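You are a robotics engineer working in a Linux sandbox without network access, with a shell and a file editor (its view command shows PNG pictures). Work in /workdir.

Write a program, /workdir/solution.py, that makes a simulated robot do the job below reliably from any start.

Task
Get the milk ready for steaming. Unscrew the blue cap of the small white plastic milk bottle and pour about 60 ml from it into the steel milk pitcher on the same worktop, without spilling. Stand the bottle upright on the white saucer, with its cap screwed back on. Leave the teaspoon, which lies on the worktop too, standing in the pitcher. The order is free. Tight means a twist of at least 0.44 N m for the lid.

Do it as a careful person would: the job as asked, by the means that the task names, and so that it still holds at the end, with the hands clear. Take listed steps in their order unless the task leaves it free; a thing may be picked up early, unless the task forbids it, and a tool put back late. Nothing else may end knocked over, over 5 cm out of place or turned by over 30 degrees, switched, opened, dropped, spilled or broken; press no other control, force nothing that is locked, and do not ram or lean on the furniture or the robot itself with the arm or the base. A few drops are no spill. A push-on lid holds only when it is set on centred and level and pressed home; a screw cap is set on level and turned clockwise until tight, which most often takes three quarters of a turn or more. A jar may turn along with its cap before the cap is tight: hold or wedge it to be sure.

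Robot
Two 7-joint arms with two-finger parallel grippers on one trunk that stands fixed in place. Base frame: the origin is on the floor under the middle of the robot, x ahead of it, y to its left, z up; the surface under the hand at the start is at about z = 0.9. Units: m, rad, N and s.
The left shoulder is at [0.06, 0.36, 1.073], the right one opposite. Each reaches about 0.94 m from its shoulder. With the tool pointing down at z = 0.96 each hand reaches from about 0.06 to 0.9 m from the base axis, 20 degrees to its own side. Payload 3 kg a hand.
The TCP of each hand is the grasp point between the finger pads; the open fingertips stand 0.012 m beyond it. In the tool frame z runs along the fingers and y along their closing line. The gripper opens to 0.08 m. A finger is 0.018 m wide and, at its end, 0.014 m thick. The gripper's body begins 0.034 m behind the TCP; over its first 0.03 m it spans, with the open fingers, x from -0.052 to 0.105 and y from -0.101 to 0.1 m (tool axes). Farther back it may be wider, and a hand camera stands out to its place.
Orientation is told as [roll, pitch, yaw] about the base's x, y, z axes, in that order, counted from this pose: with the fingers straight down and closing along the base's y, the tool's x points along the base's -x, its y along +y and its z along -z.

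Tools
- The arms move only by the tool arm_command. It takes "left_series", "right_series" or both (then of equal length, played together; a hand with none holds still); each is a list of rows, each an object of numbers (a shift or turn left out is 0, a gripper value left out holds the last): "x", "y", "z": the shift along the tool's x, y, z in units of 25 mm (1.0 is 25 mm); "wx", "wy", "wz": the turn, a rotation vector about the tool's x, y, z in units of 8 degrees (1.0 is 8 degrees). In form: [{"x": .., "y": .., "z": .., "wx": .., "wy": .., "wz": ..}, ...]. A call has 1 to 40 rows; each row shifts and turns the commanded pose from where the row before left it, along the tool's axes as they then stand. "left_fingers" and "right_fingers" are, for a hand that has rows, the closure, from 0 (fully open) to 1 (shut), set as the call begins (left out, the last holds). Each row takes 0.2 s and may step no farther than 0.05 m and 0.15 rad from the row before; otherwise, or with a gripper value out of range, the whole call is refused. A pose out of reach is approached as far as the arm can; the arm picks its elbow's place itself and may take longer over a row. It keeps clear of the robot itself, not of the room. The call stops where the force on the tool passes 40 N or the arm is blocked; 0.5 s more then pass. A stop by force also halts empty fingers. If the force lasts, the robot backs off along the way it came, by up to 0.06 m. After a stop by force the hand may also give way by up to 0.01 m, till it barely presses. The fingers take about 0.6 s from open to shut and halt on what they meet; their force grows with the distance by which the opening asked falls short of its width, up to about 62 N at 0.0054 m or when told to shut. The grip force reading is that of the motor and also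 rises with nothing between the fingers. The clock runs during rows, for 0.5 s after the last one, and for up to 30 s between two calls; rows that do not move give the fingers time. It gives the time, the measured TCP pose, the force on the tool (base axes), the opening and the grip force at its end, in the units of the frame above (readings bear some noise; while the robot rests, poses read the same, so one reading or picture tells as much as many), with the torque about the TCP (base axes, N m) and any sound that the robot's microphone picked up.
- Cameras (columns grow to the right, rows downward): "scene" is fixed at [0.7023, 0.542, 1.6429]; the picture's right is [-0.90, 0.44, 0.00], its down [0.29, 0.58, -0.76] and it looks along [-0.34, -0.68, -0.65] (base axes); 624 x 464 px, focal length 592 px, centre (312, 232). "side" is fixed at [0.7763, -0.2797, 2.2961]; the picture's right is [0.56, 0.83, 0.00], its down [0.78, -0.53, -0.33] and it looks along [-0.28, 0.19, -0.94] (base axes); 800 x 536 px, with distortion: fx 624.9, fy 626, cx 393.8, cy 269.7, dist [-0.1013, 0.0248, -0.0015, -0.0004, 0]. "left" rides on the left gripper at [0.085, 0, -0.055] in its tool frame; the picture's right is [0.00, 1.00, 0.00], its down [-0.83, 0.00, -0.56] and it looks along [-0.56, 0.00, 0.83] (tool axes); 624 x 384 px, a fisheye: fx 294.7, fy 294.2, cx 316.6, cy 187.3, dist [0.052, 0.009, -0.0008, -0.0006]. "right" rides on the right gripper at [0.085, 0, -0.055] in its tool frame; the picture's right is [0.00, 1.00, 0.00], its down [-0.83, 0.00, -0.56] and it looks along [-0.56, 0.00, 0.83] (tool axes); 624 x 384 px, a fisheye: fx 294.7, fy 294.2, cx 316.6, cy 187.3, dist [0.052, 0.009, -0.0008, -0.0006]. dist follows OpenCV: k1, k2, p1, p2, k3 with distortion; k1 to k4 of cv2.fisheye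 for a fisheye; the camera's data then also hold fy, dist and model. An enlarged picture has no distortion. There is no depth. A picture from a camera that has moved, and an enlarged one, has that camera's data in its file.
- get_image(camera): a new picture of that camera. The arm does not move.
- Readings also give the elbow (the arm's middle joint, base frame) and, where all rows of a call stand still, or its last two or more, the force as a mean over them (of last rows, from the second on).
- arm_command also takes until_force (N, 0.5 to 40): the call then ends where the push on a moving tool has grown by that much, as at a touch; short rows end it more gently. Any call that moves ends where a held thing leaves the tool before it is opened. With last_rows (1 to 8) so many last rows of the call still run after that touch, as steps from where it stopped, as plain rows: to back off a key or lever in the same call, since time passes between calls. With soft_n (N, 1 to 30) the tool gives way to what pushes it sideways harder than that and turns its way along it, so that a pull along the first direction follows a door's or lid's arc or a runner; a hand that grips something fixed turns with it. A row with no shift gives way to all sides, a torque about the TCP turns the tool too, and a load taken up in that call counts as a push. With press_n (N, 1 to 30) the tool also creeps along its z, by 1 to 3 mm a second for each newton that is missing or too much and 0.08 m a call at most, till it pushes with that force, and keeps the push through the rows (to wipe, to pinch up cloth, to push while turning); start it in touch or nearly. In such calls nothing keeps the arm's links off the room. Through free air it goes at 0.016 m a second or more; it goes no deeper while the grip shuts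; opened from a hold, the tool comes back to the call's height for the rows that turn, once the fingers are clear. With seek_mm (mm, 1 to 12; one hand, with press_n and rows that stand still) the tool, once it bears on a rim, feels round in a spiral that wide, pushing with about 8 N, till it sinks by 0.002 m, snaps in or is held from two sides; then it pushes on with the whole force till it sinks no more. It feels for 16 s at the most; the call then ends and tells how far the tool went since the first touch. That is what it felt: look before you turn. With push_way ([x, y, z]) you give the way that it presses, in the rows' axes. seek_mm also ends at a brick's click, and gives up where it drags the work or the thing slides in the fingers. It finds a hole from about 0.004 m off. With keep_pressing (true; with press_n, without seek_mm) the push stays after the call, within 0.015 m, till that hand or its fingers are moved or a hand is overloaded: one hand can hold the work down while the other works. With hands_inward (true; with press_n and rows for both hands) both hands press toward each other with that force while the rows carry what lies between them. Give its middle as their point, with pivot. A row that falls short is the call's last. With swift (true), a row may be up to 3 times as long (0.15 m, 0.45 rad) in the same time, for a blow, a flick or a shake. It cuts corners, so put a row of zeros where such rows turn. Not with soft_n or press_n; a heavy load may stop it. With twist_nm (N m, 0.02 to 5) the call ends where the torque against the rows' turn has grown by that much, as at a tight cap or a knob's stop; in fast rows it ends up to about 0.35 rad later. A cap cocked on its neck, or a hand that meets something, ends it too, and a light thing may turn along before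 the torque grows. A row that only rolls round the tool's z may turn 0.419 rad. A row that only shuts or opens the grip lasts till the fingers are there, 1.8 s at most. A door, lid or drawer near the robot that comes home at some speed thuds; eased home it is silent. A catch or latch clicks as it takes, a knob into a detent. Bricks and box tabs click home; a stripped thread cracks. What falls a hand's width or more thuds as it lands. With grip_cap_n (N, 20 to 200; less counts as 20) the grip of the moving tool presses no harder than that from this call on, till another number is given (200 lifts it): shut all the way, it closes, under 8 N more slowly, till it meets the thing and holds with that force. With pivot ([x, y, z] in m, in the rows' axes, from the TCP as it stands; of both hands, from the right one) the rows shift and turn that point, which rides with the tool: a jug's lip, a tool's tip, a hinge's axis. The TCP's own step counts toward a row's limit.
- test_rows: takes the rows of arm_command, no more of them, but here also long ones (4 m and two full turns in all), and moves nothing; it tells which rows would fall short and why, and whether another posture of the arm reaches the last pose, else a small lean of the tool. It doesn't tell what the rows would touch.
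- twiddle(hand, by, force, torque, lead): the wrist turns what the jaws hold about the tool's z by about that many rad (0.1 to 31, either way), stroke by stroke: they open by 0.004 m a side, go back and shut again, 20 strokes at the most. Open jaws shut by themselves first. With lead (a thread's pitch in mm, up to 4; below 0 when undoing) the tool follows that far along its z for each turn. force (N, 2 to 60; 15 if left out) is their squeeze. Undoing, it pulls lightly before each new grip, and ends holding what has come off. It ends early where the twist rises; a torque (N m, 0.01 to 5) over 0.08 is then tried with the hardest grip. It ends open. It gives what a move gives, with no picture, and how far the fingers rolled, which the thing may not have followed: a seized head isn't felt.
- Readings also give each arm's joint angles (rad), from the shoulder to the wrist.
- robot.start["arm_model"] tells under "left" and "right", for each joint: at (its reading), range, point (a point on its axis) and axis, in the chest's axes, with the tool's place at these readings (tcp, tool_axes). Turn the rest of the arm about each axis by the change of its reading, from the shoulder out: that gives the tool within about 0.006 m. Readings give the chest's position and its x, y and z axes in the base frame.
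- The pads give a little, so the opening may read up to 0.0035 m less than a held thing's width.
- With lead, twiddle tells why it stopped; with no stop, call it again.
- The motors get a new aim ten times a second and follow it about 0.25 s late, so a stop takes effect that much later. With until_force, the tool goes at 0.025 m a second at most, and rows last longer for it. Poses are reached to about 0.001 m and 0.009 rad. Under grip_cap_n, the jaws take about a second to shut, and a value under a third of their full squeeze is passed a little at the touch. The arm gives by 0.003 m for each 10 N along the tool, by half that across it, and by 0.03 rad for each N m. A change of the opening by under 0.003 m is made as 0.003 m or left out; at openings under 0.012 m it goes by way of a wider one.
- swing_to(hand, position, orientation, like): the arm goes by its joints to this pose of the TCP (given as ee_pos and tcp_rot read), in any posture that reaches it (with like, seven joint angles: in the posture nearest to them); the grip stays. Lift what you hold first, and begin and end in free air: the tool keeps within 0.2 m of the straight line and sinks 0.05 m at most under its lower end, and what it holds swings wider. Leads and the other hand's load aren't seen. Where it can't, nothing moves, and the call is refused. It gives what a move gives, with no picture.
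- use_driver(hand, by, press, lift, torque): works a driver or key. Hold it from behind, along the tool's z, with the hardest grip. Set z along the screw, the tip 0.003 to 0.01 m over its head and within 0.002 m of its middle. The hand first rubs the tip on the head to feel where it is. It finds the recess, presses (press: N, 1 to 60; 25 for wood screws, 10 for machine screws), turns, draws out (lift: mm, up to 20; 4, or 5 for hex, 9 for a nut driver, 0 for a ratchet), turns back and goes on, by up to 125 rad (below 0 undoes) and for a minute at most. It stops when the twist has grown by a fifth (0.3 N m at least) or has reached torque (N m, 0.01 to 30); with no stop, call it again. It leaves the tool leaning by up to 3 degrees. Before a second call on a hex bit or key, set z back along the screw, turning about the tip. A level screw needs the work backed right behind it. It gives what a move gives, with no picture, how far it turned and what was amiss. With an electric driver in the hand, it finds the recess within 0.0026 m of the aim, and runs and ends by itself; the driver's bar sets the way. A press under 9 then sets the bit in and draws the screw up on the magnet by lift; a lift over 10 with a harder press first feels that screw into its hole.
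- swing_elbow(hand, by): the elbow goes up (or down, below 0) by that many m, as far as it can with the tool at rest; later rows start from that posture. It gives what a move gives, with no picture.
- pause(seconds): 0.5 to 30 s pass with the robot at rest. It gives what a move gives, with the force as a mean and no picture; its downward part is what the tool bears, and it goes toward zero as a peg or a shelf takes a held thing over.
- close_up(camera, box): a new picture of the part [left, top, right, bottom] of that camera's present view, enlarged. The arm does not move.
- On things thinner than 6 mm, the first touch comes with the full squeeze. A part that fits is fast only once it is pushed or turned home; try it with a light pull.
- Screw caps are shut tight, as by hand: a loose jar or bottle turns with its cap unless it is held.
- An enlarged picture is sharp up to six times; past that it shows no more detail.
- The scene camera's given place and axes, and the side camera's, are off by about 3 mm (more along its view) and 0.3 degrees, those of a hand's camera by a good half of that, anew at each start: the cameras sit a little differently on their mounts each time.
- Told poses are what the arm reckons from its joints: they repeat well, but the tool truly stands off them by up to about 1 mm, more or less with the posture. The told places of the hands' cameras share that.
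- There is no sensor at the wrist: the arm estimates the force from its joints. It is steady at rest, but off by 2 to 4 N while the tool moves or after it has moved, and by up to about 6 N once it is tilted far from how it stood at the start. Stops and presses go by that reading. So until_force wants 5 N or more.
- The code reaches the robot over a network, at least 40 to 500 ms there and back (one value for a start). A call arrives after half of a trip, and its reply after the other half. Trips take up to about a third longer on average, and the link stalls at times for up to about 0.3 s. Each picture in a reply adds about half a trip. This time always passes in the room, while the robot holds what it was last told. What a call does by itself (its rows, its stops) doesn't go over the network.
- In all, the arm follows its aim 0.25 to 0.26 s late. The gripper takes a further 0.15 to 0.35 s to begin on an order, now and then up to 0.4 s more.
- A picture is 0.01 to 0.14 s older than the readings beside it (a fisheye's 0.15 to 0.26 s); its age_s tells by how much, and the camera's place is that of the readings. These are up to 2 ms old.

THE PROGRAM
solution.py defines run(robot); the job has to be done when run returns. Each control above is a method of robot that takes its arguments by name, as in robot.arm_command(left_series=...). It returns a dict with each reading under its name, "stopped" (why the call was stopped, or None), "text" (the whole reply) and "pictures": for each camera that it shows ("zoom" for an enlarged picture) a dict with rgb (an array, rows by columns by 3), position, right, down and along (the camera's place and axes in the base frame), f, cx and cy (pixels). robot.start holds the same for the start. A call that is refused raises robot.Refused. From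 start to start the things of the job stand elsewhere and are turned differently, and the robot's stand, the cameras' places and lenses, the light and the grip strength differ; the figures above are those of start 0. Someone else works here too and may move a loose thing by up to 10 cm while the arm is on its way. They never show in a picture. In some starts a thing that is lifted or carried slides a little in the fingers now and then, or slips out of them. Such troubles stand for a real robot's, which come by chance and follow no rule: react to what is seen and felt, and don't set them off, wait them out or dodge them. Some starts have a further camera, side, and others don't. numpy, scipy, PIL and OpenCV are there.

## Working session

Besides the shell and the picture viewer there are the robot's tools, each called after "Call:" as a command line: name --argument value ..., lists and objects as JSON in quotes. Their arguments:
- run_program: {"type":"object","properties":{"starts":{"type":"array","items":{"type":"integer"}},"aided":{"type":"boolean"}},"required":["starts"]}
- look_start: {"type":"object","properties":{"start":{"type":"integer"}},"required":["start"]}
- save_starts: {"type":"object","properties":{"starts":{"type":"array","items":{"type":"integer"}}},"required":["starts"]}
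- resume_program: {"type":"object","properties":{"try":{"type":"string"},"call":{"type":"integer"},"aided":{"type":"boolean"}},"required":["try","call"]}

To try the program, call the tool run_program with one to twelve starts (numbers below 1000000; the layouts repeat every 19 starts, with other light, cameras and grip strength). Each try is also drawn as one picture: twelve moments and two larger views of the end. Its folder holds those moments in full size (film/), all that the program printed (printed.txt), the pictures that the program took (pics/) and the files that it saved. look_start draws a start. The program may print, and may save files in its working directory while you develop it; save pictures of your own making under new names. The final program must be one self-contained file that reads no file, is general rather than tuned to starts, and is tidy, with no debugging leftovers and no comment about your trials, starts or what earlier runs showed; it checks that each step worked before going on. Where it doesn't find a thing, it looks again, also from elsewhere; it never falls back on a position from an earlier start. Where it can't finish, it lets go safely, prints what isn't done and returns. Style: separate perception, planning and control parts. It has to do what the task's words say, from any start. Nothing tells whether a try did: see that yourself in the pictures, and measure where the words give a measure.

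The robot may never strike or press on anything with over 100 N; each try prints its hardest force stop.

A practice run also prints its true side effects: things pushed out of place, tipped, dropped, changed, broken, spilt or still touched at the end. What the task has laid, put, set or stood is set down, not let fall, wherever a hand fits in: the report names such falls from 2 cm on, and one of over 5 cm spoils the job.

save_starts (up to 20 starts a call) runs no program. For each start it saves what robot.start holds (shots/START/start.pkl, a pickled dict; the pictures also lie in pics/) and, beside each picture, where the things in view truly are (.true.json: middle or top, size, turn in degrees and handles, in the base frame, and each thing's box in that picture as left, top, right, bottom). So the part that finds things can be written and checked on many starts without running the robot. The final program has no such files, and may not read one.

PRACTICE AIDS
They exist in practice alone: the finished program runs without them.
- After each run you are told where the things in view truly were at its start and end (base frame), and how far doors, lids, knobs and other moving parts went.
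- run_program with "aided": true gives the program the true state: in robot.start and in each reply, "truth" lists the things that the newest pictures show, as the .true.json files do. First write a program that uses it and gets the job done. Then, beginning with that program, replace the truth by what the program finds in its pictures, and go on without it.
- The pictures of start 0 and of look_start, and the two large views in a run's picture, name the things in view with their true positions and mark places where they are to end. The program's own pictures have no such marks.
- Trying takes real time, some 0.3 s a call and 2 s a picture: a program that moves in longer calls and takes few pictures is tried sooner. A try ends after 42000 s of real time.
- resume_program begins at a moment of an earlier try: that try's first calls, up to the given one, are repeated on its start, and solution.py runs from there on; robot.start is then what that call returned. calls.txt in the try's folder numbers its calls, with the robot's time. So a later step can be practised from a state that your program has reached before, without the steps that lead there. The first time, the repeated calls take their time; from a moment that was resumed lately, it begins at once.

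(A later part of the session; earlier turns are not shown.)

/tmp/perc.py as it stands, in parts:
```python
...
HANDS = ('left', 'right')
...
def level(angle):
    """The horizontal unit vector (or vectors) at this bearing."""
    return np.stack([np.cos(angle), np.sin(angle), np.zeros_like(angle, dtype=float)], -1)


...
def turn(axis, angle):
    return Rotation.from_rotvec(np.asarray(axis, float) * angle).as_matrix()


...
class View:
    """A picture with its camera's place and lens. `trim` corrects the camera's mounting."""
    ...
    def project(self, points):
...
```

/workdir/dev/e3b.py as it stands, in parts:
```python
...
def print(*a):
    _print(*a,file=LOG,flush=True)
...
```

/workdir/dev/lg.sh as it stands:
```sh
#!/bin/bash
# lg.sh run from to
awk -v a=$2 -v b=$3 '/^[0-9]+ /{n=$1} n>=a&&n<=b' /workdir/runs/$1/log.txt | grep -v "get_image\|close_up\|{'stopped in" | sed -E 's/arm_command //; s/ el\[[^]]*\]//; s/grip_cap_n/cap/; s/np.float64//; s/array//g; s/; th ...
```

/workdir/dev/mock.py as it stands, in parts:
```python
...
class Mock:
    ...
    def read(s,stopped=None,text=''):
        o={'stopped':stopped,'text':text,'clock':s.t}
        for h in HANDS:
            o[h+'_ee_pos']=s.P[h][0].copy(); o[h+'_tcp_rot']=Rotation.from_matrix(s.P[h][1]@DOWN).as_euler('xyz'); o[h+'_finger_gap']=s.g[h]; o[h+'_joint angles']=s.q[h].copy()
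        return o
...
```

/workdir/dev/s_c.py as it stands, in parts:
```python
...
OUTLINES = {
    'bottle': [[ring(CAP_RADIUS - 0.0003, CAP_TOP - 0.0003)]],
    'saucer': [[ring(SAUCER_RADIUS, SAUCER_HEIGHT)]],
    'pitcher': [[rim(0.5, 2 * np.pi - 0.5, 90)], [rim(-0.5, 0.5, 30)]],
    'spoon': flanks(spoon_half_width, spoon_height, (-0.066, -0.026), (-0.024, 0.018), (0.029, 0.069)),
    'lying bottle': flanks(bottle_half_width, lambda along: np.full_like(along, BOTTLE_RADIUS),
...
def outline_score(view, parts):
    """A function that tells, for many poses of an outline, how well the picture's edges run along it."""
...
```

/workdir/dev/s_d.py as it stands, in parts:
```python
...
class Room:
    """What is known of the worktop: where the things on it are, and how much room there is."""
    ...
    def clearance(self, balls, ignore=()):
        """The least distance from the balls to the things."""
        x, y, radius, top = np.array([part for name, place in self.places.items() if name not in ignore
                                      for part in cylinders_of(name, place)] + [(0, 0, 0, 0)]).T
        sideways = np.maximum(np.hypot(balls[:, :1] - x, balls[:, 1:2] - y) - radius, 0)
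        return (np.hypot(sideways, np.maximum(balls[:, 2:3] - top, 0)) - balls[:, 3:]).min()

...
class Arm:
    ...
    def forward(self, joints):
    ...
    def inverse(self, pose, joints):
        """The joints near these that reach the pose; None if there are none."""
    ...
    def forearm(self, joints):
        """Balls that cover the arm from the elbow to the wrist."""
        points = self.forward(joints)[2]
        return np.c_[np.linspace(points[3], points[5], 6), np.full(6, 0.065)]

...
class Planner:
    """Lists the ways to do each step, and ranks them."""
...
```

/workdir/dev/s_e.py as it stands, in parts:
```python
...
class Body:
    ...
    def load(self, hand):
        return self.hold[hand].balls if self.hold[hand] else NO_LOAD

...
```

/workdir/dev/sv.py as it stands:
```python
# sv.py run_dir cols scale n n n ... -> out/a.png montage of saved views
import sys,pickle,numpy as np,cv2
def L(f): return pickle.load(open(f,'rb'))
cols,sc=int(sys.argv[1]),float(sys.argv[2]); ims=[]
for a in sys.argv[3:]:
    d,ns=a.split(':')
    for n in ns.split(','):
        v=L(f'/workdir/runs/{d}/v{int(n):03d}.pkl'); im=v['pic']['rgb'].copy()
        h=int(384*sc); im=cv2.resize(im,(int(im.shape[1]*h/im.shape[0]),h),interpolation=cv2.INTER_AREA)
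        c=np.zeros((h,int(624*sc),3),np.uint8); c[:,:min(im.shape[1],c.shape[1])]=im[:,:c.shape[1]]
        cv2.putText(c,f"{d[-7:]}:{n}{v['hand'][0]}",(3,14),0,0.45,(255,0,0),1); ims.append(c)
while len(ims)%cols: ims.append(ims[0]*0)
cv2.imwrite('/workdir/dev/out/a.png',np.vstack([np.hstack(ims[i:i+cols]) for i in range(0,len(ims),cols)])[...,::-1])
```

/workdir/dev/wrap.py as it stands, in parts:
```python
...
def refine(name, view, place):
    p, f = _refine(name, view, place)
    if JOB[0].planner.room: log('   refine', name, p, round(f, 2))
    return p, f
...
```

```bash
cd /workdir/dev; ./lg.sh 017_start56 160 200 260; grep -n "^175 \|^177 " -A2 ../runs/017_start56/log.txt | cut -c1-600
```

```text
161 t=304.4 find/go {right: 6} | r [0.6759, -0.321, 1.2003] [0.002, -0.004, 0.061] F[-0.4, -0.1, 0.0] g0.0699 0.0 
   refine bottle [ 0.6763 -0.3199  0.908   0.    ] 0.8
164 t=309.2 park/travel {right: 19} | r [0.4194, -0.5491, 1.3707] [0.0, -0.002, 0.002] F[-0.8, 1.1, 2.3] g0.0699 0.0 
   choose ('right', ([0.5059, 0.1782, 0.9158, 3.7605, 0.    , 0.4887]), 0.57, 3) 0.8 s
   choose ('right', ([0.5059, 0.1782, 0.9158, 3.7605, 0.    , 0.4887]), 0.57, 3) 0.5 s
167 t=318.4 approach/go {right: 40} | r [0.5031, 0.1388, 1.1694] [0.004, 0.457, -2.728] F[-3.5, 0.0, 2.3] g0.0699 0.0 
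168 t=321.7 approach/go {right: 13} | r [0.5067, 0.1784, 1.056] [-0.005, 0.489, -2.528] F[-2.3, 2.1, 3.2] g0.0699 0.0 
   refine spoon [0.528  0.194  0.9    0.6141] 0.56
171 t=324.4 lift_spoon/approach {right: 5, right_fingers: 0.725, cap: 200} | r [0.5068, 0.1783, 1.0563] [-0.005, 0.489, -2.528] F[-2.3, 1.9, 3.5] g0.0216 0.1 
172 t=326.7 lift_spoon/approach {right: 8} | r [0.5034, 0.1775, 0.9412] [-0.005, 0.489, -2.528] F[-0.8, 0.9, 1.4] g0.0216 0.0 
   refine spoon [0.5269 0.1938 0.9    0.6021] 0.64
175 t=331.3 fetch_spoon/lift_spoon {until_force: 5.0, right: 16} | r [0.5026, 0.1796, 0.9199] [-0.004, 0.505, -2.539] F[-2.3, 1.5, 3.4] g0.0216 0.0 | STOP row 16 (right hand): the arm was blocked (forearm on something outside)
    {'the right forearm leant on something, up to 40 N': '', 'hardest press of base, trunk or arm so far': '40 N', 'stops so far': 1, 'row 16 (right hand)': 'the arm was blocked (forearm on something outside)
      T milk pitcher [0.389, 0.07, 0.948] -79.0 0
176 t=332.6 fetch_spoon/lift_spoon {right: 3} | r [0.5026, 0.1794, 0.9198] [-0.004, 0.505, -2.539] F[-2.2, 1.5, 3.3] g0.0216 0.1 
177 t=333.7 lift_spoon/take {right: 9, right_fingers: 1.0, cap: 60} | r [0.5026, 0.1791, 0.92] [-0.004, 0.505, -2.539] F[-1.1, 0.1, 4.4] g0.005 0.1 | STOP row 1 (right hand): the force on the tool passed its limit at 40 N (the readings are from after the stop)
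    {'hardest press of base, trunk or arm so far': '40 N', 'stops so far': '2, the hardest at 40 N', 'row 1 (right hand)': 'the force on the tool passed its limit at 40 N (the readings are from after the stop)
      T teaspoon [0.53, 0.199, 0.907] 33.0 0
178 t=335.4 fetch_spoon/lift_spoon {right: 5} | r [0.5032, 0.1792, 0.9484] [-0.004, 0.505, -2.541] F[-0.7, 1.6, 0.0] g0.005 0.1 
   choose ('right', ([ 0.3905,  0.043 ,  1.0043,  1.2397, -0.    , -0.925 ]), 0.31, 3) 0.9 s
   choose ('right', ([ 0.3968,  0.0615,  1.1278,  1.2397, -0.    , -0.925 ]), 4.32, 4) 0.6 s
181 t=344.8 stand_spoon/go {right: 40} | r [0.4486, 0.1201, 1.1206] [-0.002, -0.797, 2.498] F[-2.3, -0.4, 0.8] g0.005 0.1 
182 t=350.0 stand_spoon/go {right: 23} | r [0.3969, 0.0616, 1.1271] [0.009, -0.921, 1.232] F[-2.6, 0.4, 0.5] g0.005 0.1 
   choose ('left', ([ 0.5402,  0.0807,  1.2558, -2.9491,  0.    , -0.2793]), 5.68, 1) 0.4 s
184 t=358.7 watch_pitcher/go {left: 39} | l [0.5399, 0.0813, 1.256] [0.002, -0.275, -2.944] F[-0.2, 0.2, -0.6] g0.0703 0.0 
   refine pitcher [ 0.3925  0.0531  0.9    -1.4   ] 0.25
   refine pitcher [0.4526 0.0641 0.9    0.8   ] 0.36
   refine pitcher [0.5132 0.1102 0.9    2.88  ] 0.15
   refine pitcher [ 0.392   0.0531  0.9    -1.36  ] 0.26
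   TROUBLE the pitcher is not where it was
190 t=362.0 attempt/recover pause {seconds: 1.5} 
191 t=363.8 attempt/recover {left: 6} | l [0.538, 0.1003, 1.3424] [0.002, -0.281, -2.952] F[1.0, 0.9, -1.5] g0.0703 0.0 
192 t=371.8 park/travel {left: 37} | l [0.3787, 0.4796, 1.4008] [0.003, -0.005, 0.002] F[1.4, -0.5, -0.7] g0.0703 0.0 
   choose ('right', ([0.3936, 0.0521, 1.2   , 0.8907, 0.    , 0.    ]), 0.0, 1) 0.2 s
   choose ('right', ([0.3936, 0.0521, 1.2   , 0.8907, 0.    , 0.    ]), 1.87, 2) 0.3 s
195 t=377.6 find/go {right: 24} | r [0.3934, 0.0521, 1.2007] [-0.002, -0.007, 0.892] F[0.9, -0.3, 2.5] g0.005 0.0 
   refine pitcher [0.3956 0.0571 0.9    0.1   ] 0.0
   refine pitcher [ 0.2801  0.138   0.9    -2.38  ] 0.21
   refine pitcher [ 0.2799  0.0679  0.9    -2.38  ] 0.26
   refine pitcher [ 0.2804  0.1867  0.9    -2.4   ] 0.18
   choose ('right', ([ 0.297 ,  0.0917,  1.2   ,  0.8907,  0.    , -0.    ]), 0.0, 1) 0.2 s
   choose ('right', ([ 0.297 ,  0.0917,  1.2   ,  0.8907,  0.    , -0.    ]), 2.49, 1) 0.2 s
316:175 t=331.3 fetch_spoon/lift_spoon arm_command {until_force: 5.0, right: 16} | r [0.5026, 0.1796, 0.9199] [-0.004, 0.505, -2.539] F[-2.3, 1.5, 3.4] g0.0216 0.0 el[0.22, -0.21, 1.31] | STOP stopped in row 16 (right hand): the arm was blocked (forearm on something outside); the commanded pose is now the measured one
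317-    {'the right forearm leant on something, up to 40 N': '', 'hardest press of base, trunk or arm so far': '40 N', 'stops so far': 1, 'stopped in row 16 (right hand)': 'the arm was blocked (forearm on something outside); the commanded pose is now the measured one'} [[-0.34, -0.32, 0.07]]
318-      T milk pitcher [0.389, 0.07, 0.948] -79.0 0
--
320:177 t=333.7 lift_spoon/take arm_command {right: 9, right_fingers: 1.0, grip_cap_n: 60} | r [0.5026, 0.1791, 0.92] [-0.004, 0.505, -2.539] F[-1.1, 0.1, 4.4] g0.005 0.1 el[0.22, -0.21, 1.31] | STOP stopped in row 1 (right hand): the force on the tool passed its limit at 40 N (the readings are from after the stop); the commanded pose is now the measured one
321-    {'hardest press of base, trunk or arm so far': '40 N', 'stops so far': '2, the hardest at 40 N', 'stopped in row 1 (right hand)': 'the force on the tool passed its limit at 40 N (the readings are from after the stop); the commanded pose is now the measured one'} [[-0.12, -0.28, -0.01]]
322-      T teaspoon [0.53, 0.199, 0.907] 33.0 0
```

View /workdir/runs/017_start56/film.png

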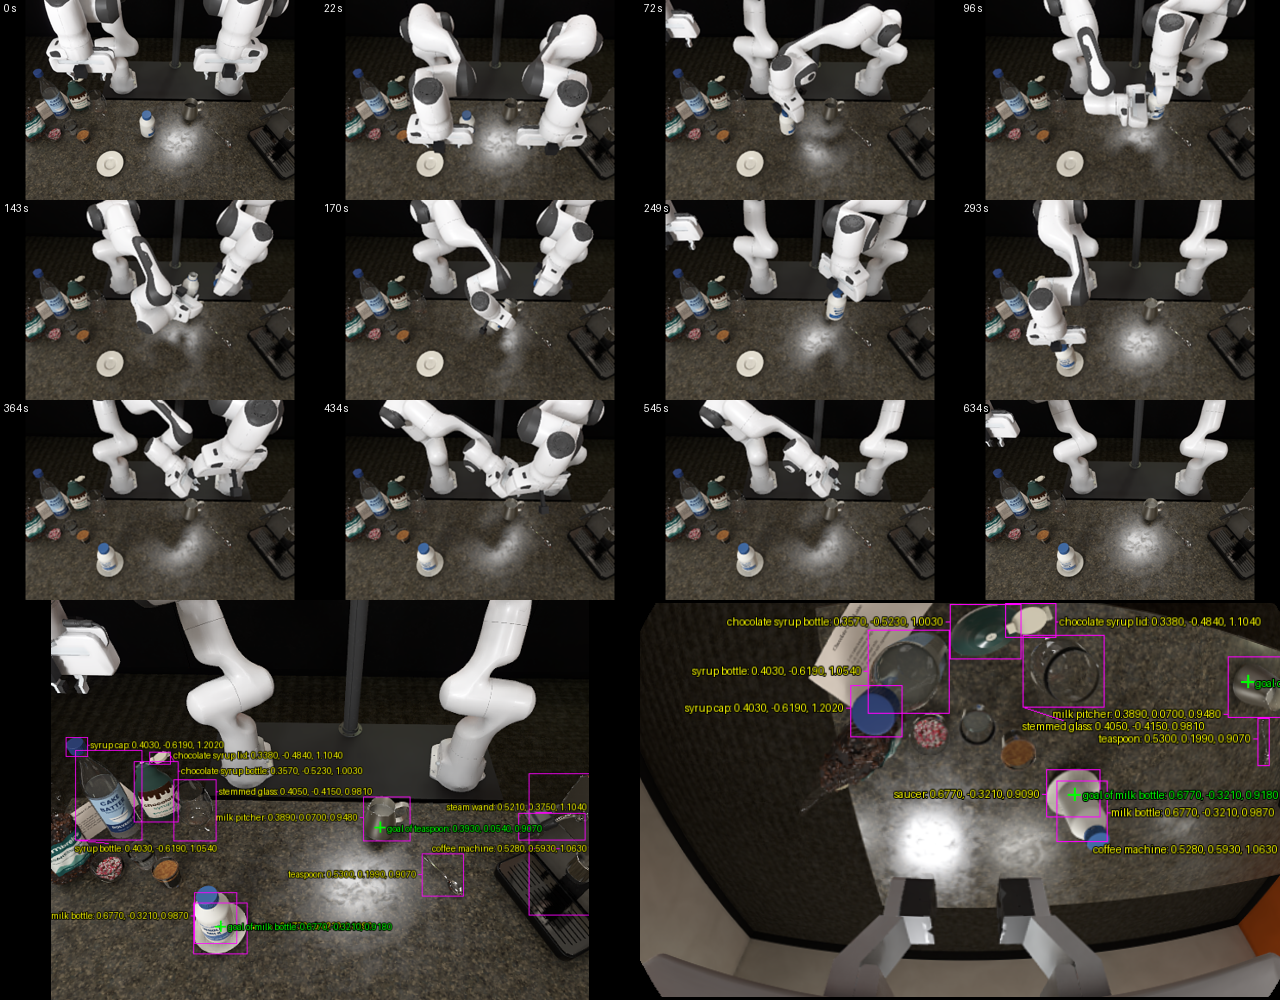

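```bash
cd /workdir/dev; cat > fa.py <<'E'
import pickle,glob
for f in 'abcdef': exec(open(f'/workdir/dev/s_{f}.py').read())
np.set_printoptions(precision=3,suppress=True,linewidth=200)
R=pickle.load(open('/workdir/runs/017_start56/room.pkl','rb'))
P=Planner(R['start'])
for h in HANDS: print(h,P.arms[h].at,'\n',np.c_[P.arms[h].points,P.arms[h].spindles])
d=pickle.load(open('/workdir/runs/017_start56/v174.pkl','rb'))
pose,q=d['state']['right']; a=P.arms['right']
q2=a.inverse(np.r_[0.5026,0.1796,0.9199,pose[3:]],q); print(q,q2)
t,ax,pts,sp=a.forward(q2); print(np.c_[pts,sp]); print(d['places'])
room=Room(d['places'],R['bare'],R['open'])
print('forearm',room.clearance(a.forearm(q2)))
for s in 1,-1: print(s,pts[5]+s*0.075*sp[5],room.clearance(np.r_[pts[5]+s*0.075*sp[5],0.06][None]))
E
python3 fa.py; ls ../runs/017_start56/film
```

```text
left [ 0.348 -0.006  0.14   1.406  0.001  1.741  0.489] 
 [[ 0.06   0.36   1.073  0.     0.    -1.   ]
 [ 0.06   0.36   1.073  0.341  0.94   0.   ]
 [ 0.059  0.361  1.389  0.005 -0.002 -1.   ]
 [ 0.131  0.322  1.39   0.469  0.883  0.001]
 [ 0.453  0.151  1.536 -0.87   0.462 -0.17 ]
 [ 0.453  0.151  1.536  0.469  0.883  0.   ]
 [ 0.531  0.11   1.429  0.     0.     1.   ]]
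right [ 0.055 -0.208 -0.017  1.658 -0.004  1.691  0.038] 
 [[ 0.06  -0.36   1.073  0.     0.     1.   ]
 [ 0.06  -0.36   1.073 -0.055  0.999  0.   ]
 [-0.005 -0.363  1.382 -0.206 -0.011  0.979]
 [ 0.076 -0.36   1.399 -0.038  0.999  0.003]
 [ 0.447 -0.347  1.528  0.992  0.037  0.12 ]
 [ 0.447 -0.347  1.528 -0.038  0.999 -0.   ]
 [ 0.535 -0.343  1.421  0.001 -0.    -1.   ]]
[ 0.635  0.466  0.236  1.943 -0.656  0.323 -2.354] [ 0.664  0.505  0.201  1.934 -0.698  0.291 -2.311]
[[ 0.06  -0.36   1.073  0.     0.     1.   ]
 [ 0.06  -0.36   1.073 -0.616  0.788  0.   ]
 [ 0.181 -0.266  1.35   0.381  0.298  0.875]
 [ 0.226 -0.209  1.311 -0.741  0.664  0.096]
 [ 0.418  0.039  1.075  0.381  0.534 -0.754]
 [ 0.418  0.039  1.075 -0.923  0.173 -0.343]
 [ 0.464  0.152  1.008  0.38   0.274 -0.883]]
{'saucer': array([ 0.678, -0.321,  0.9  ,  0.   ]), 'pitcher': array([ 0.394,  0.052,  0.9  , -1.38 ]), 'spoon': array([0.528, 0.194, 0.9  , 0.614]), 'bottle': array([ 0.676, -0.32 ,  0.908,  0.   ])}
forearm 0.012592954021391656
1 [0.349 0.052 1.049] -0.007294258455608042
-1 [0.488 0.026 1.1  ] 0.06074642258514647
00_0s.png
01_22s.png
02_72s.png
03_96s.png
04_143s.png
05_170s.png
06_249s.png
07_293s.png
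08_364s.png
09_434s.png
10_545s.png
11_634s.png
```

```bash
cd /workdir/dev; python3 -c "
import cv2,numpy as np
a=cv2.imread('../runs/017_start56/film/01_22s.png'); b=cv2.imread('../start0/pics/000_side.png'); c=cv2.imread('../runs/017_start56/film/02_72s.png'); d=cv2.imread('../runs/017_start56/film/03_96s.png'); print(a.shape,b.shape)
f=lambda i:cv2.resize(i,(int(i.shape[1]*480/i.shape[0]),480))
r1=np.hstack([f(a),f(b)]); r2=np.hstack([f(c),f(d)]); w=max(r1.shape[1],r2.shape[1]); p=lambda r:np.pad(r,((0,0),(0,w-r.shape[1]),(0,0)))
cv2.imwrite('out/a.png',np.vstack([p(r1),p(r2)]))"
```

```text
(400, 640, 3) (536, 800, 3)
```

View /workdir/dev/out/a.png

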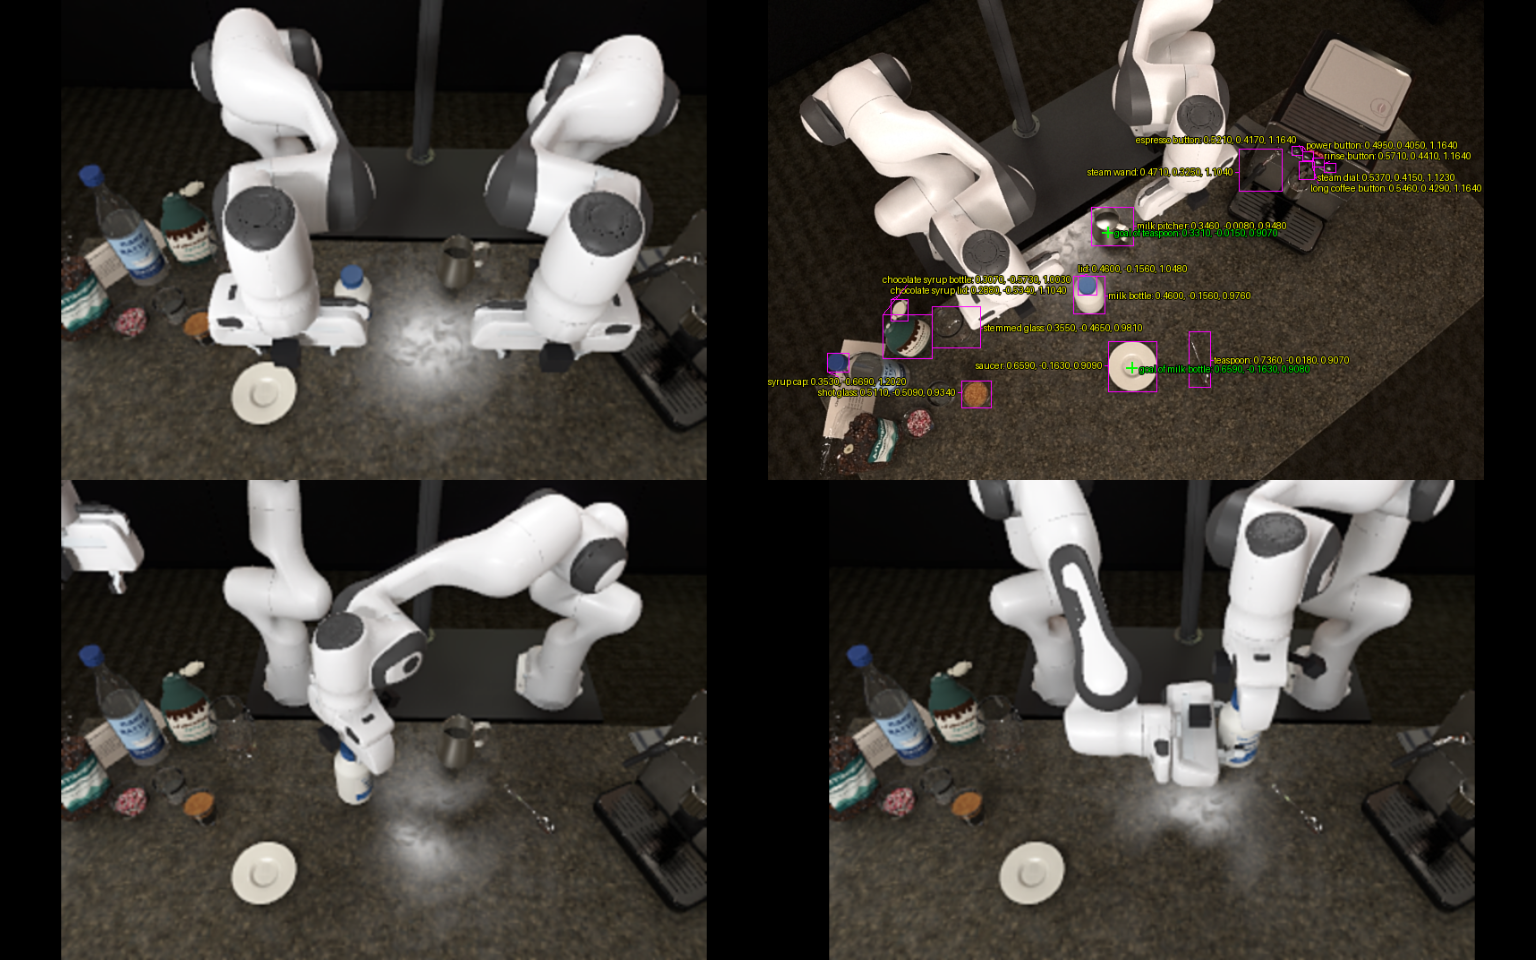

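```bash
cd /workdir/dev; cat ../runs/01[4-7]_*/log.txt | grep "STOP" | sed -E 's/^[0-9]+ t=[0-9.]+ ([a-z_]+\/)?([a-z_]+) .*STOP (stopped in row [0-9]+ \([a-z ]+\): )?/\2: /' | cut -c1-90 | sort | uniq -c | sort -k2 ; grep -h -A3 "watch_pitcher/go" ../runs/017_*/log.txt | grep "refine pitcher" | awk '{print $NF}' | tr '\n' ' '; python3 sv.py 2 1 017_start56:185,186
```

```text
      1 101 t=153.2  arm_command {until_force: 5.0, left: 6} | l [0.593, 0.0986, 0.9154] [-0.005, 
      1 118 t=173.8  arm_command {until_force: 5.0, left: 6} | l [0.5944, 0.1038, 0.9152] [-0.003,
      1 135 t=197.0  arm_command {until_force: 5.0, left: 6} | l [0.589, 0.1031, 0.9154] [0.002, 0
      1 154 t=224.0  arm_command {until_force: 5.0, left: 6} | l [0.5962, 0.1029, 0.9153] [-0.002,
      1 173 t=252.1  arm_command {until_force: 5.0, left: 6} | l [0.5891, 0.1062, 0.9154] [0.0, 0.
      1 190 t=276.3  arm_command {until_force: 5.0, left: 6} | l [0.5935, 0.1063, 0.9154] [0.005, 
      1 207 t=300.1  arm_command {until_force: 5.0, left: 6} | l [0.5881, 0.1059, 0.915] [0.002, 0
      1 224 t=326.1  arm_command {until_force: 5.0, left: 6} | l [0.5951, 0.1152, 0.9152] [0.002, 
      1 241 t=351.8  arm_command {until_force: 5.0, left: 6} | l [0.5896, 0.1177, 0.9154] [0.004, 
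      1 258 t=374.8  arm_command {until_force: 5.0, left: 6} | l [0.589, 0.1183, 0.9153] [-0.004, 
      1 275 t=402.4  arm_command {until_force: 5.0, left: 6} | l [0.5842, 0.1255, 0.915] [-0.001, 
      1 294 t=427.7  arm_command {until_force: 5.0, left: 6} | l [0.5772, 0.1203, 0.9153] [0.003, 
      1 313 t=451.6  arm_command {until_force: 5.0, left: 6} | l [0.579, 0.1199, 0.9151] [-0.003, 
      1 33 t=65.2  arm_command {until_force: 5.0, left: 6} | l [0.5891, 0.0952, 0.9152] [0.002, 0.
      1 330 t=471.6  arm_command {until_force: 5.0, left: 6} | l [0.5794, 0.1238, 0.9151] [0.0, 0.
      1 347 t=491.2  arm_command {until_force: 5.0, left: 6} | l [0.5796, 0.124, 0.9151] [0.004, 0
      1 364 t=511.8  arm_command {until_force: 5.0, left: 6} | l [0.5819, 0.1207, 0.9153] [-0.001,
      1 381 t=532.5  arm_command {until_force: 5.0, left: 6} | l [0.581, 0.1254, 0.9153] [-0.005, 
      1 398 t=551.9  arm_command {until_force: 5.0, left: 6} | l [0.5823, 0.1243, 0.9153] [0.002, 
      1 415 t=571.2  arm_command {until_force: 5.0, left: 6} | l [0.5829, 0.1217, 0.9152] [0.003, 
      1 434 t=594.5  arm_command {until_force: 5.0, left: 6} | l [0.5821, 0.1267, 0.9151] [-0.002,
      1 50 t=85.7  arm_command {until_force: 5.0, left: 6} | l [0.589, 0.0957, 0.9154] [0.004, 0.7
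      1 67 t=109.4  arm_command {until_force: 5.0, left: 6} | l [0.5876, 0.1026, 0.9152] [0.0, 0.4
      1 84 t=131.4  arm_command {until_force: 5.0, left: 6} | l [0.5874, 0.0991, 0.9152] [0.0, 0.6
      1 fill: the arm was blocked (forearm on something outside); the commanded pose is now the me
      6 go: the held thing left the tool; the commanded pose is now the measured one
      1 lift: the held thing left the tool; the commanded pose is now the measured one
      1 lift_spoon: the arm was blocked (forearm on something outside); the commanded pose is now 
     24 lift_spoon: the force on the tool changed by as much as was asked; the commanded pose now 
      3 lift_spoon: the held thing left the tool; the commanded pose is now the measured one
      1 pour: the arm was blocked (forearm on something outside); the commanded pose is now the me
     47 put_down: the force on the tool changed by as much as was asked; the commanded pose now li
      4 recover: stopped (right hand): the arm was blocked (forearm on something outside); the com
      1 screw_cap_on: it sank and bears again, or is held from two sides; the commanded pose is no
     42 screw_cap_on: the force on the tool changed by as much as was asked; the commanded pose no
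     21 screw_cap_on: the twist at the wrist rose to the torque asked for
     13 stand_spoon: the force on the tool changed by as much as was asked; the commanded pose now
      1 take: the force on the tool passed its limit at 40 N (the readings are from after the stop
     15 travel: the arm was blocked (forearm on something outside); the commanded pose is now the 
      2 travel: the held thing left the tool; the commanded pose is now the measured one
     26 unscrew: it has come off its thread and is still held
0.59 0.56 0.63 0.25 0.35 0.41 0.3 0.3 0.27 0.31 0.47 
```

View /workdir/dev/out/a.png

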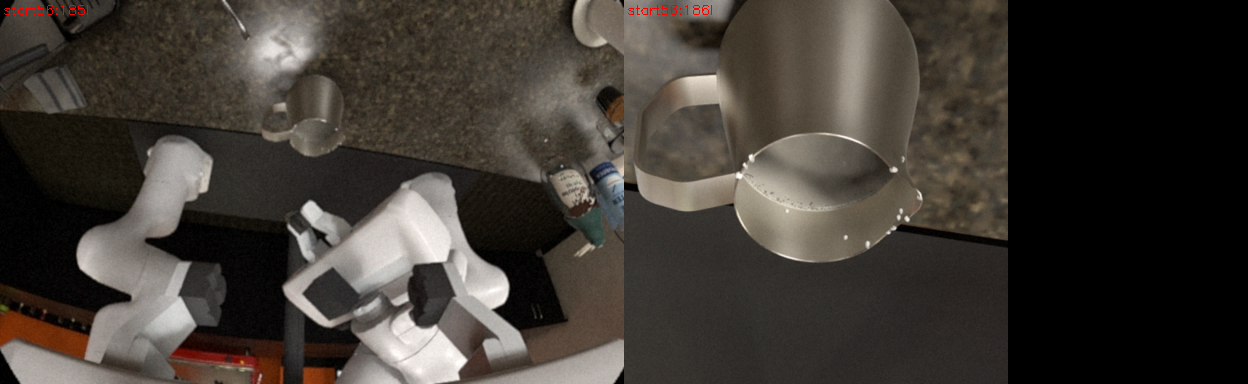

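```bash
cd /workdir/dev; for d in ../runs/017_*; do echo $d; awk '/watch_pitcher\/go/{w=$1; last=$0} /stand_spoon\/go/{s=1} /refine pitcher/{ if (w && n++<40) printf "%s:%s%s ", w, $NF, (s?"s":"")} /fill|stand_spoon arm/{w=""} END{print ""}' $d/log.txt; done; grep -c "watch_pitcher/go" ../runs/017_*/log.txt
```

```text
../runs/017_start38
59:0.47 59:0.53 185:0.53s 
../runs/017_start39
59:0.57 59:0.61 185:0.6s 
../runs/017_start40
60:0.74 60:0.78 182:0.59s 
../runs/017_start41
59:0.62 59:0.77 159:0.56s 
../runs/017_start46
59:0.61 59:0.69 287:0.62s 
../runs/017_start49
59:0.55 59:0.58 216:0.63s 
../runs/017_start52
61:0.82 61:0.9 220:0.7s 
../runs/017_start54
82:0.77 82:0.8 
../runs/017_start56
60:0.44 60:0.49 184:0.25s 184:0.36s 184:0.15s 184:0.26s 184:0.0s 184:0.21s 184:0.26s 184:0.18s 184:0.59s 210:0.35s 210:0.34s 210:0.16s 210:0.29s 210:0.0s 210:0.25s 210:0.2s 210:0.21s 210:0.6s 236:0.41s 236:0.16s 236:0.34s 236:0.27s 236:0.0s 236:0.24s 236:0.21s 236:0.2s 236:0.62s 263:0.3s 263:0.38s 263:0.17s 263:0.29s 263:0.0s 263:0.24s 263:0.21s 263:0.24s 263:0.53s 290:0.3s 290:0.26s 
../runs/017_start57
59:0.73 59:0.68 175:0.67s 
../runs/017_start58
59:0.55 59:0.63 188:0.6s 
../runs/017_start66
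59:0.67 59:0.73 176:0.47s 
../runs/017_start38/log.txt:2
../runs/017_start39/log.txt:2
../runs/017_start40/log.txt:2
../runs/017_start41/log.txt:2
../runs/017_start46/log.txt:3
../runs/017_start49/log.txt:2
../runs/017_start52/log.txt:3
../runs/017_start54/log.txt:1
../runs/017_start56/log.txt:8
../runs/017_start57/log.txt:2
../runs/017_start58/log.txt:2
../runs/017_start66/log.txt:2
```

```bash
cd /workdir/dev; cat > pf.py <<'E'
import pickle,glob,sys
for f in 'abcdef': exec(open(f'/workdir/dev/s_{f}.py').read())
np.set_printoptions(precision=4,suppress=True,linewidth=200)
def V(f):
    d=pickle.load(open(f,'rb')); v=View(d['pic'],d['hand'],d['trim']); v.free=np.unpackbits(d['free'])[:v.grey.size].reshape(v.grey.shape); return v,d
if __name__=='__main__':
  ims=[]
  for a in sys.argv[1:]:
    r,n=a.split(':'); v,d=V(f'/workdir/runs/{r}/v{int(n):03d}.pkl')
    p,f=refine('pitcher',v,d['places']['pitcher']); t=d['truth']['milk pitcher']; y=np.radians(t['yaw']); tp=np.array(t['centre'])+.018*level(y)
    print(a,p,f,tp,y)
    for part in OUTLINES['pitcher']:
        sc=outline_score(v,[part]); print([round(float(sc(turn(Z,p[3])[None],p[None,:3],tol)[0]),2) for tol in(0,.0003,.0005,.001)])
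    im=v.picture['rgb'].copy(); im[v.free==0]//=2; im=cv2.resize(im,None,fx=2,fy=2)
    for part in OUTLINES['pitcher']:
        for q in v.project(p[:3]+part[0]@turn(Z,p[3]).T): cv2.circle(im,tuple(np.int32(q*2+.5)),1,(255,0,0),-1)
    ims.append(cv2.resize(im,(640,640)))
  cv2.imwrite('out/a.png',np.hstack(ims)[...,::-1])
E
python3 pf.py 017_start56:186 017_start56:62
```

```text
017_start56:186 [ 0.3925  0.0531  0.9    -1.4   ] 0.24755206870914398 [0.3924 0.0523 0.948 ] -1.3788101090755203
[0.63, 0.59, 0.52, 0.36]
[0.12, 0.14, 0.17, 0.16]
017_start56:62 [ 0.3934  0.0531  0.9    -1.36  ] 0.4371389904761487 [0.3927 0.0524 0.948 ] -1.361356816555577
[0.68, 0.64, 0.57, 0.41]
[0.36, 0.34, 0.32, 0.25]
```

View /workdir/dev/out/a.png

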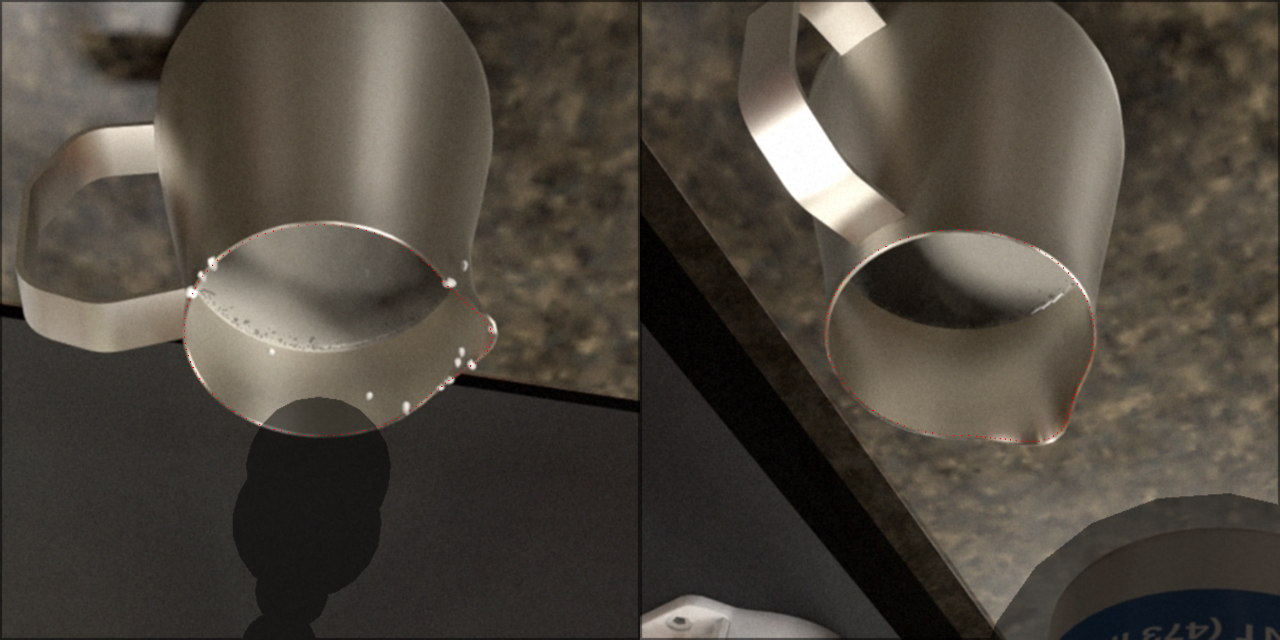

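```bash
cd /workdir/dev; cat > pf2.py <<'E'
from pf import *
ims=[]
for r in sorted(glob.glob('/workdir/runs/017_*')):
    fs=sorted(glob.glob(r+'/v*.pkl')); pick=None
    for f in fs:
        d=pickle.load(open(f,'rb'))
        if d['where'][-1]=='gauge' : pick=d
    ims.append(cv2.resize(pick['pic']['rgb'],(400,400)))
cv2.imwrite('out/a.png',np.vstack([np.hstack(ims[i:i+4]) for i in range(0,12,4)])[...,::-1])
E
python3 pf2.py
```

```text
(no output)
```

View /workdir/dev/out/a.png

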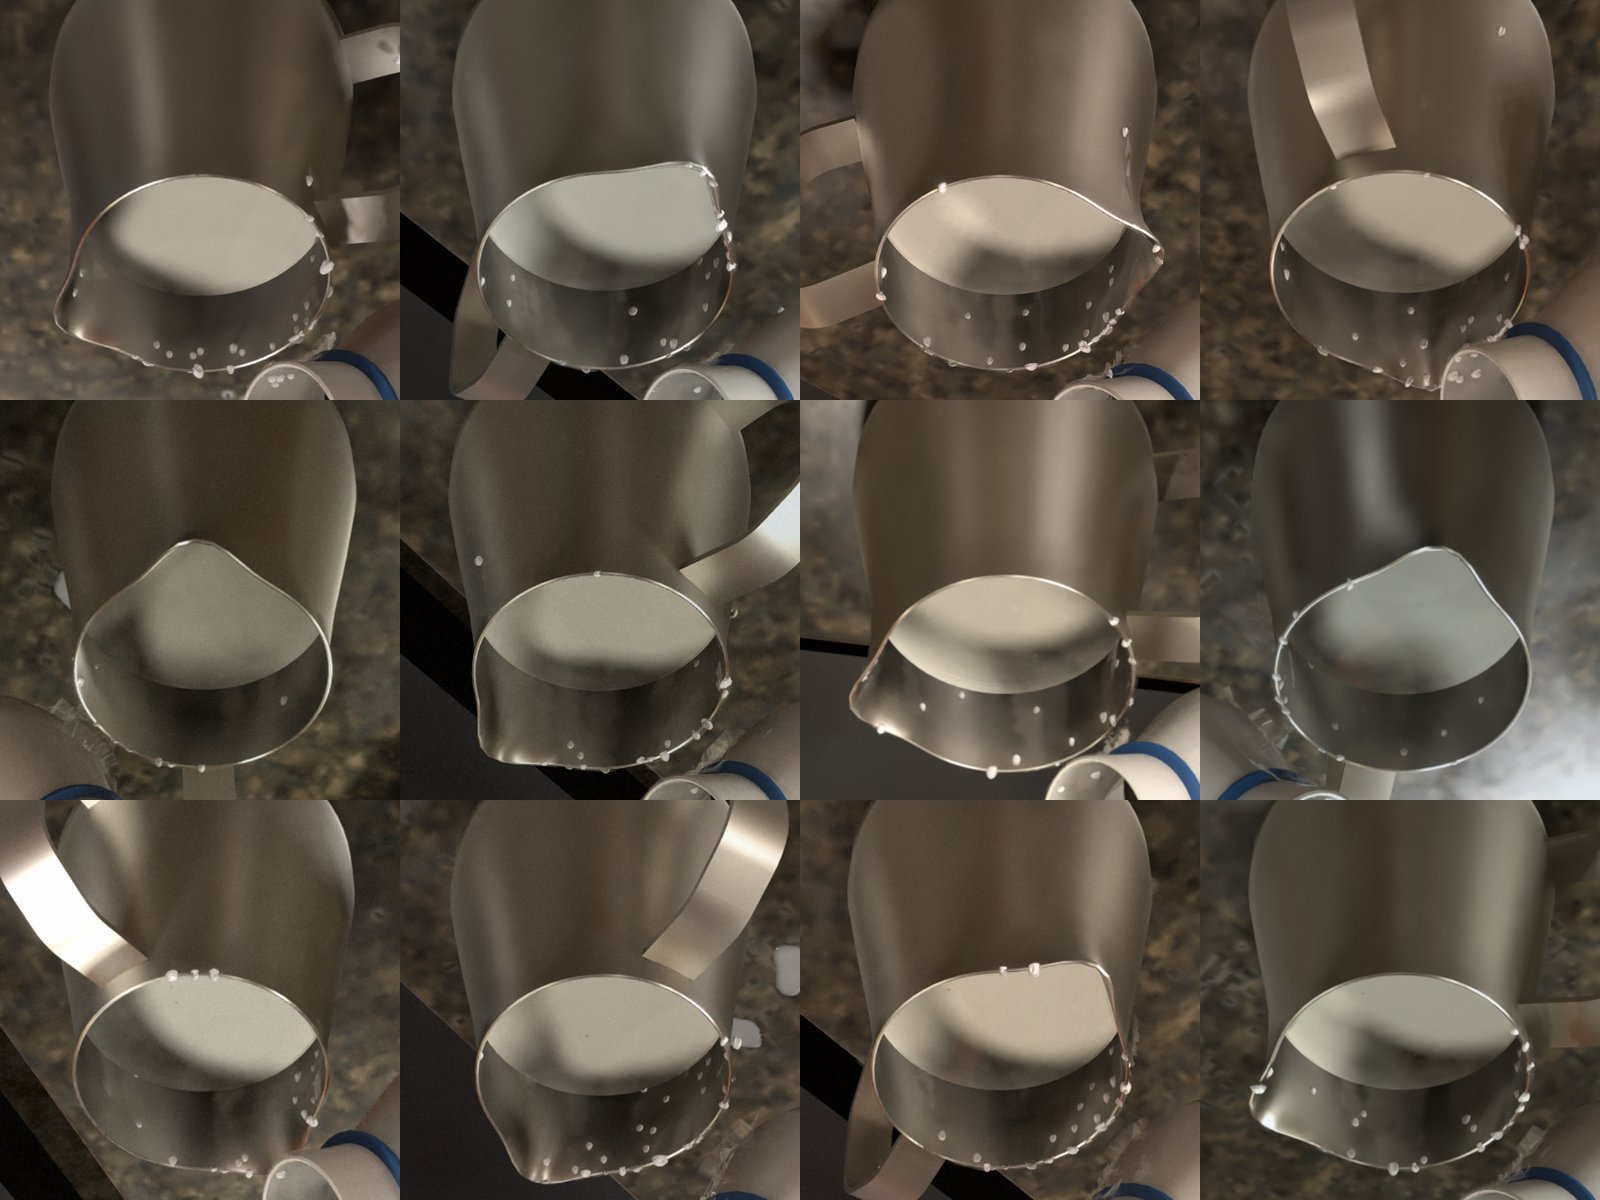

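```bash
cd /workdir/dev; cat > pf3.py <<'E'
from pf import *
ims=[]
r='/workdir/runs/'+sys.argv[1]
for f in sorted(glob.glob(r+'/v*.pkl')):
    d=pickle.load(open(f,'rb'))
    if d['where'][-1]=='gauge' :
        im=cv2.resize(d['pic']['rgb'],(400,400)); cv2.putText(im,f[-7:-4]+' %.1f'%d['clock'],(3,14),0,.5,(255,0,0)); ims.append(im)
ims=ims[-12:]
while len(ims)%4: ims.append(ims[0]*0)
cv2.imwrite('out/a.png',np.vstack([np.hstack(ims[i:i+4]) for i in range(0,len(ims),4)])[...,::-1])
E
python3 pf3.py 017_start57; grep " level" ../runs/017_start57/log.txt
```

```text
   level 49.0 ml 246.0 score 0.69 tilt 19.9 t 140.7
   level 48.6 ml 244.3 score 0.66 tilt 38.0 t 143.1
   level 48.6 ml 244.3 score 0.64 tilt 46.1 t 144.2
   level 49.9 ml 249.9 score 0.59 tilt 54.0 t 145.2
   level 51.7 ml 257.7 score 0.59 tilt 57.2 t 146.3
   level 52.5 ml 261.1 score 0.62 tilt 60.0 t 147.4
   level 55.5 ml 273.6 score 0.82 tilt 62.8 t 148.5
   level 57.6 ml 282.1 score 0.72 tilt 63.8 t 149.6
   level 59.2 ml 288.4 score 0.75 tilt 65.3 t 150.7
   level 60.5 ml 293.5 score 0.66 tilt 66.2 t 151.8
   level 62.6 ml 301.6 score 0.81 tilt 67.1 t 152.9
   level 63.6 ml 305.4 score 0.81 tilt 51.0 t 155.2
```

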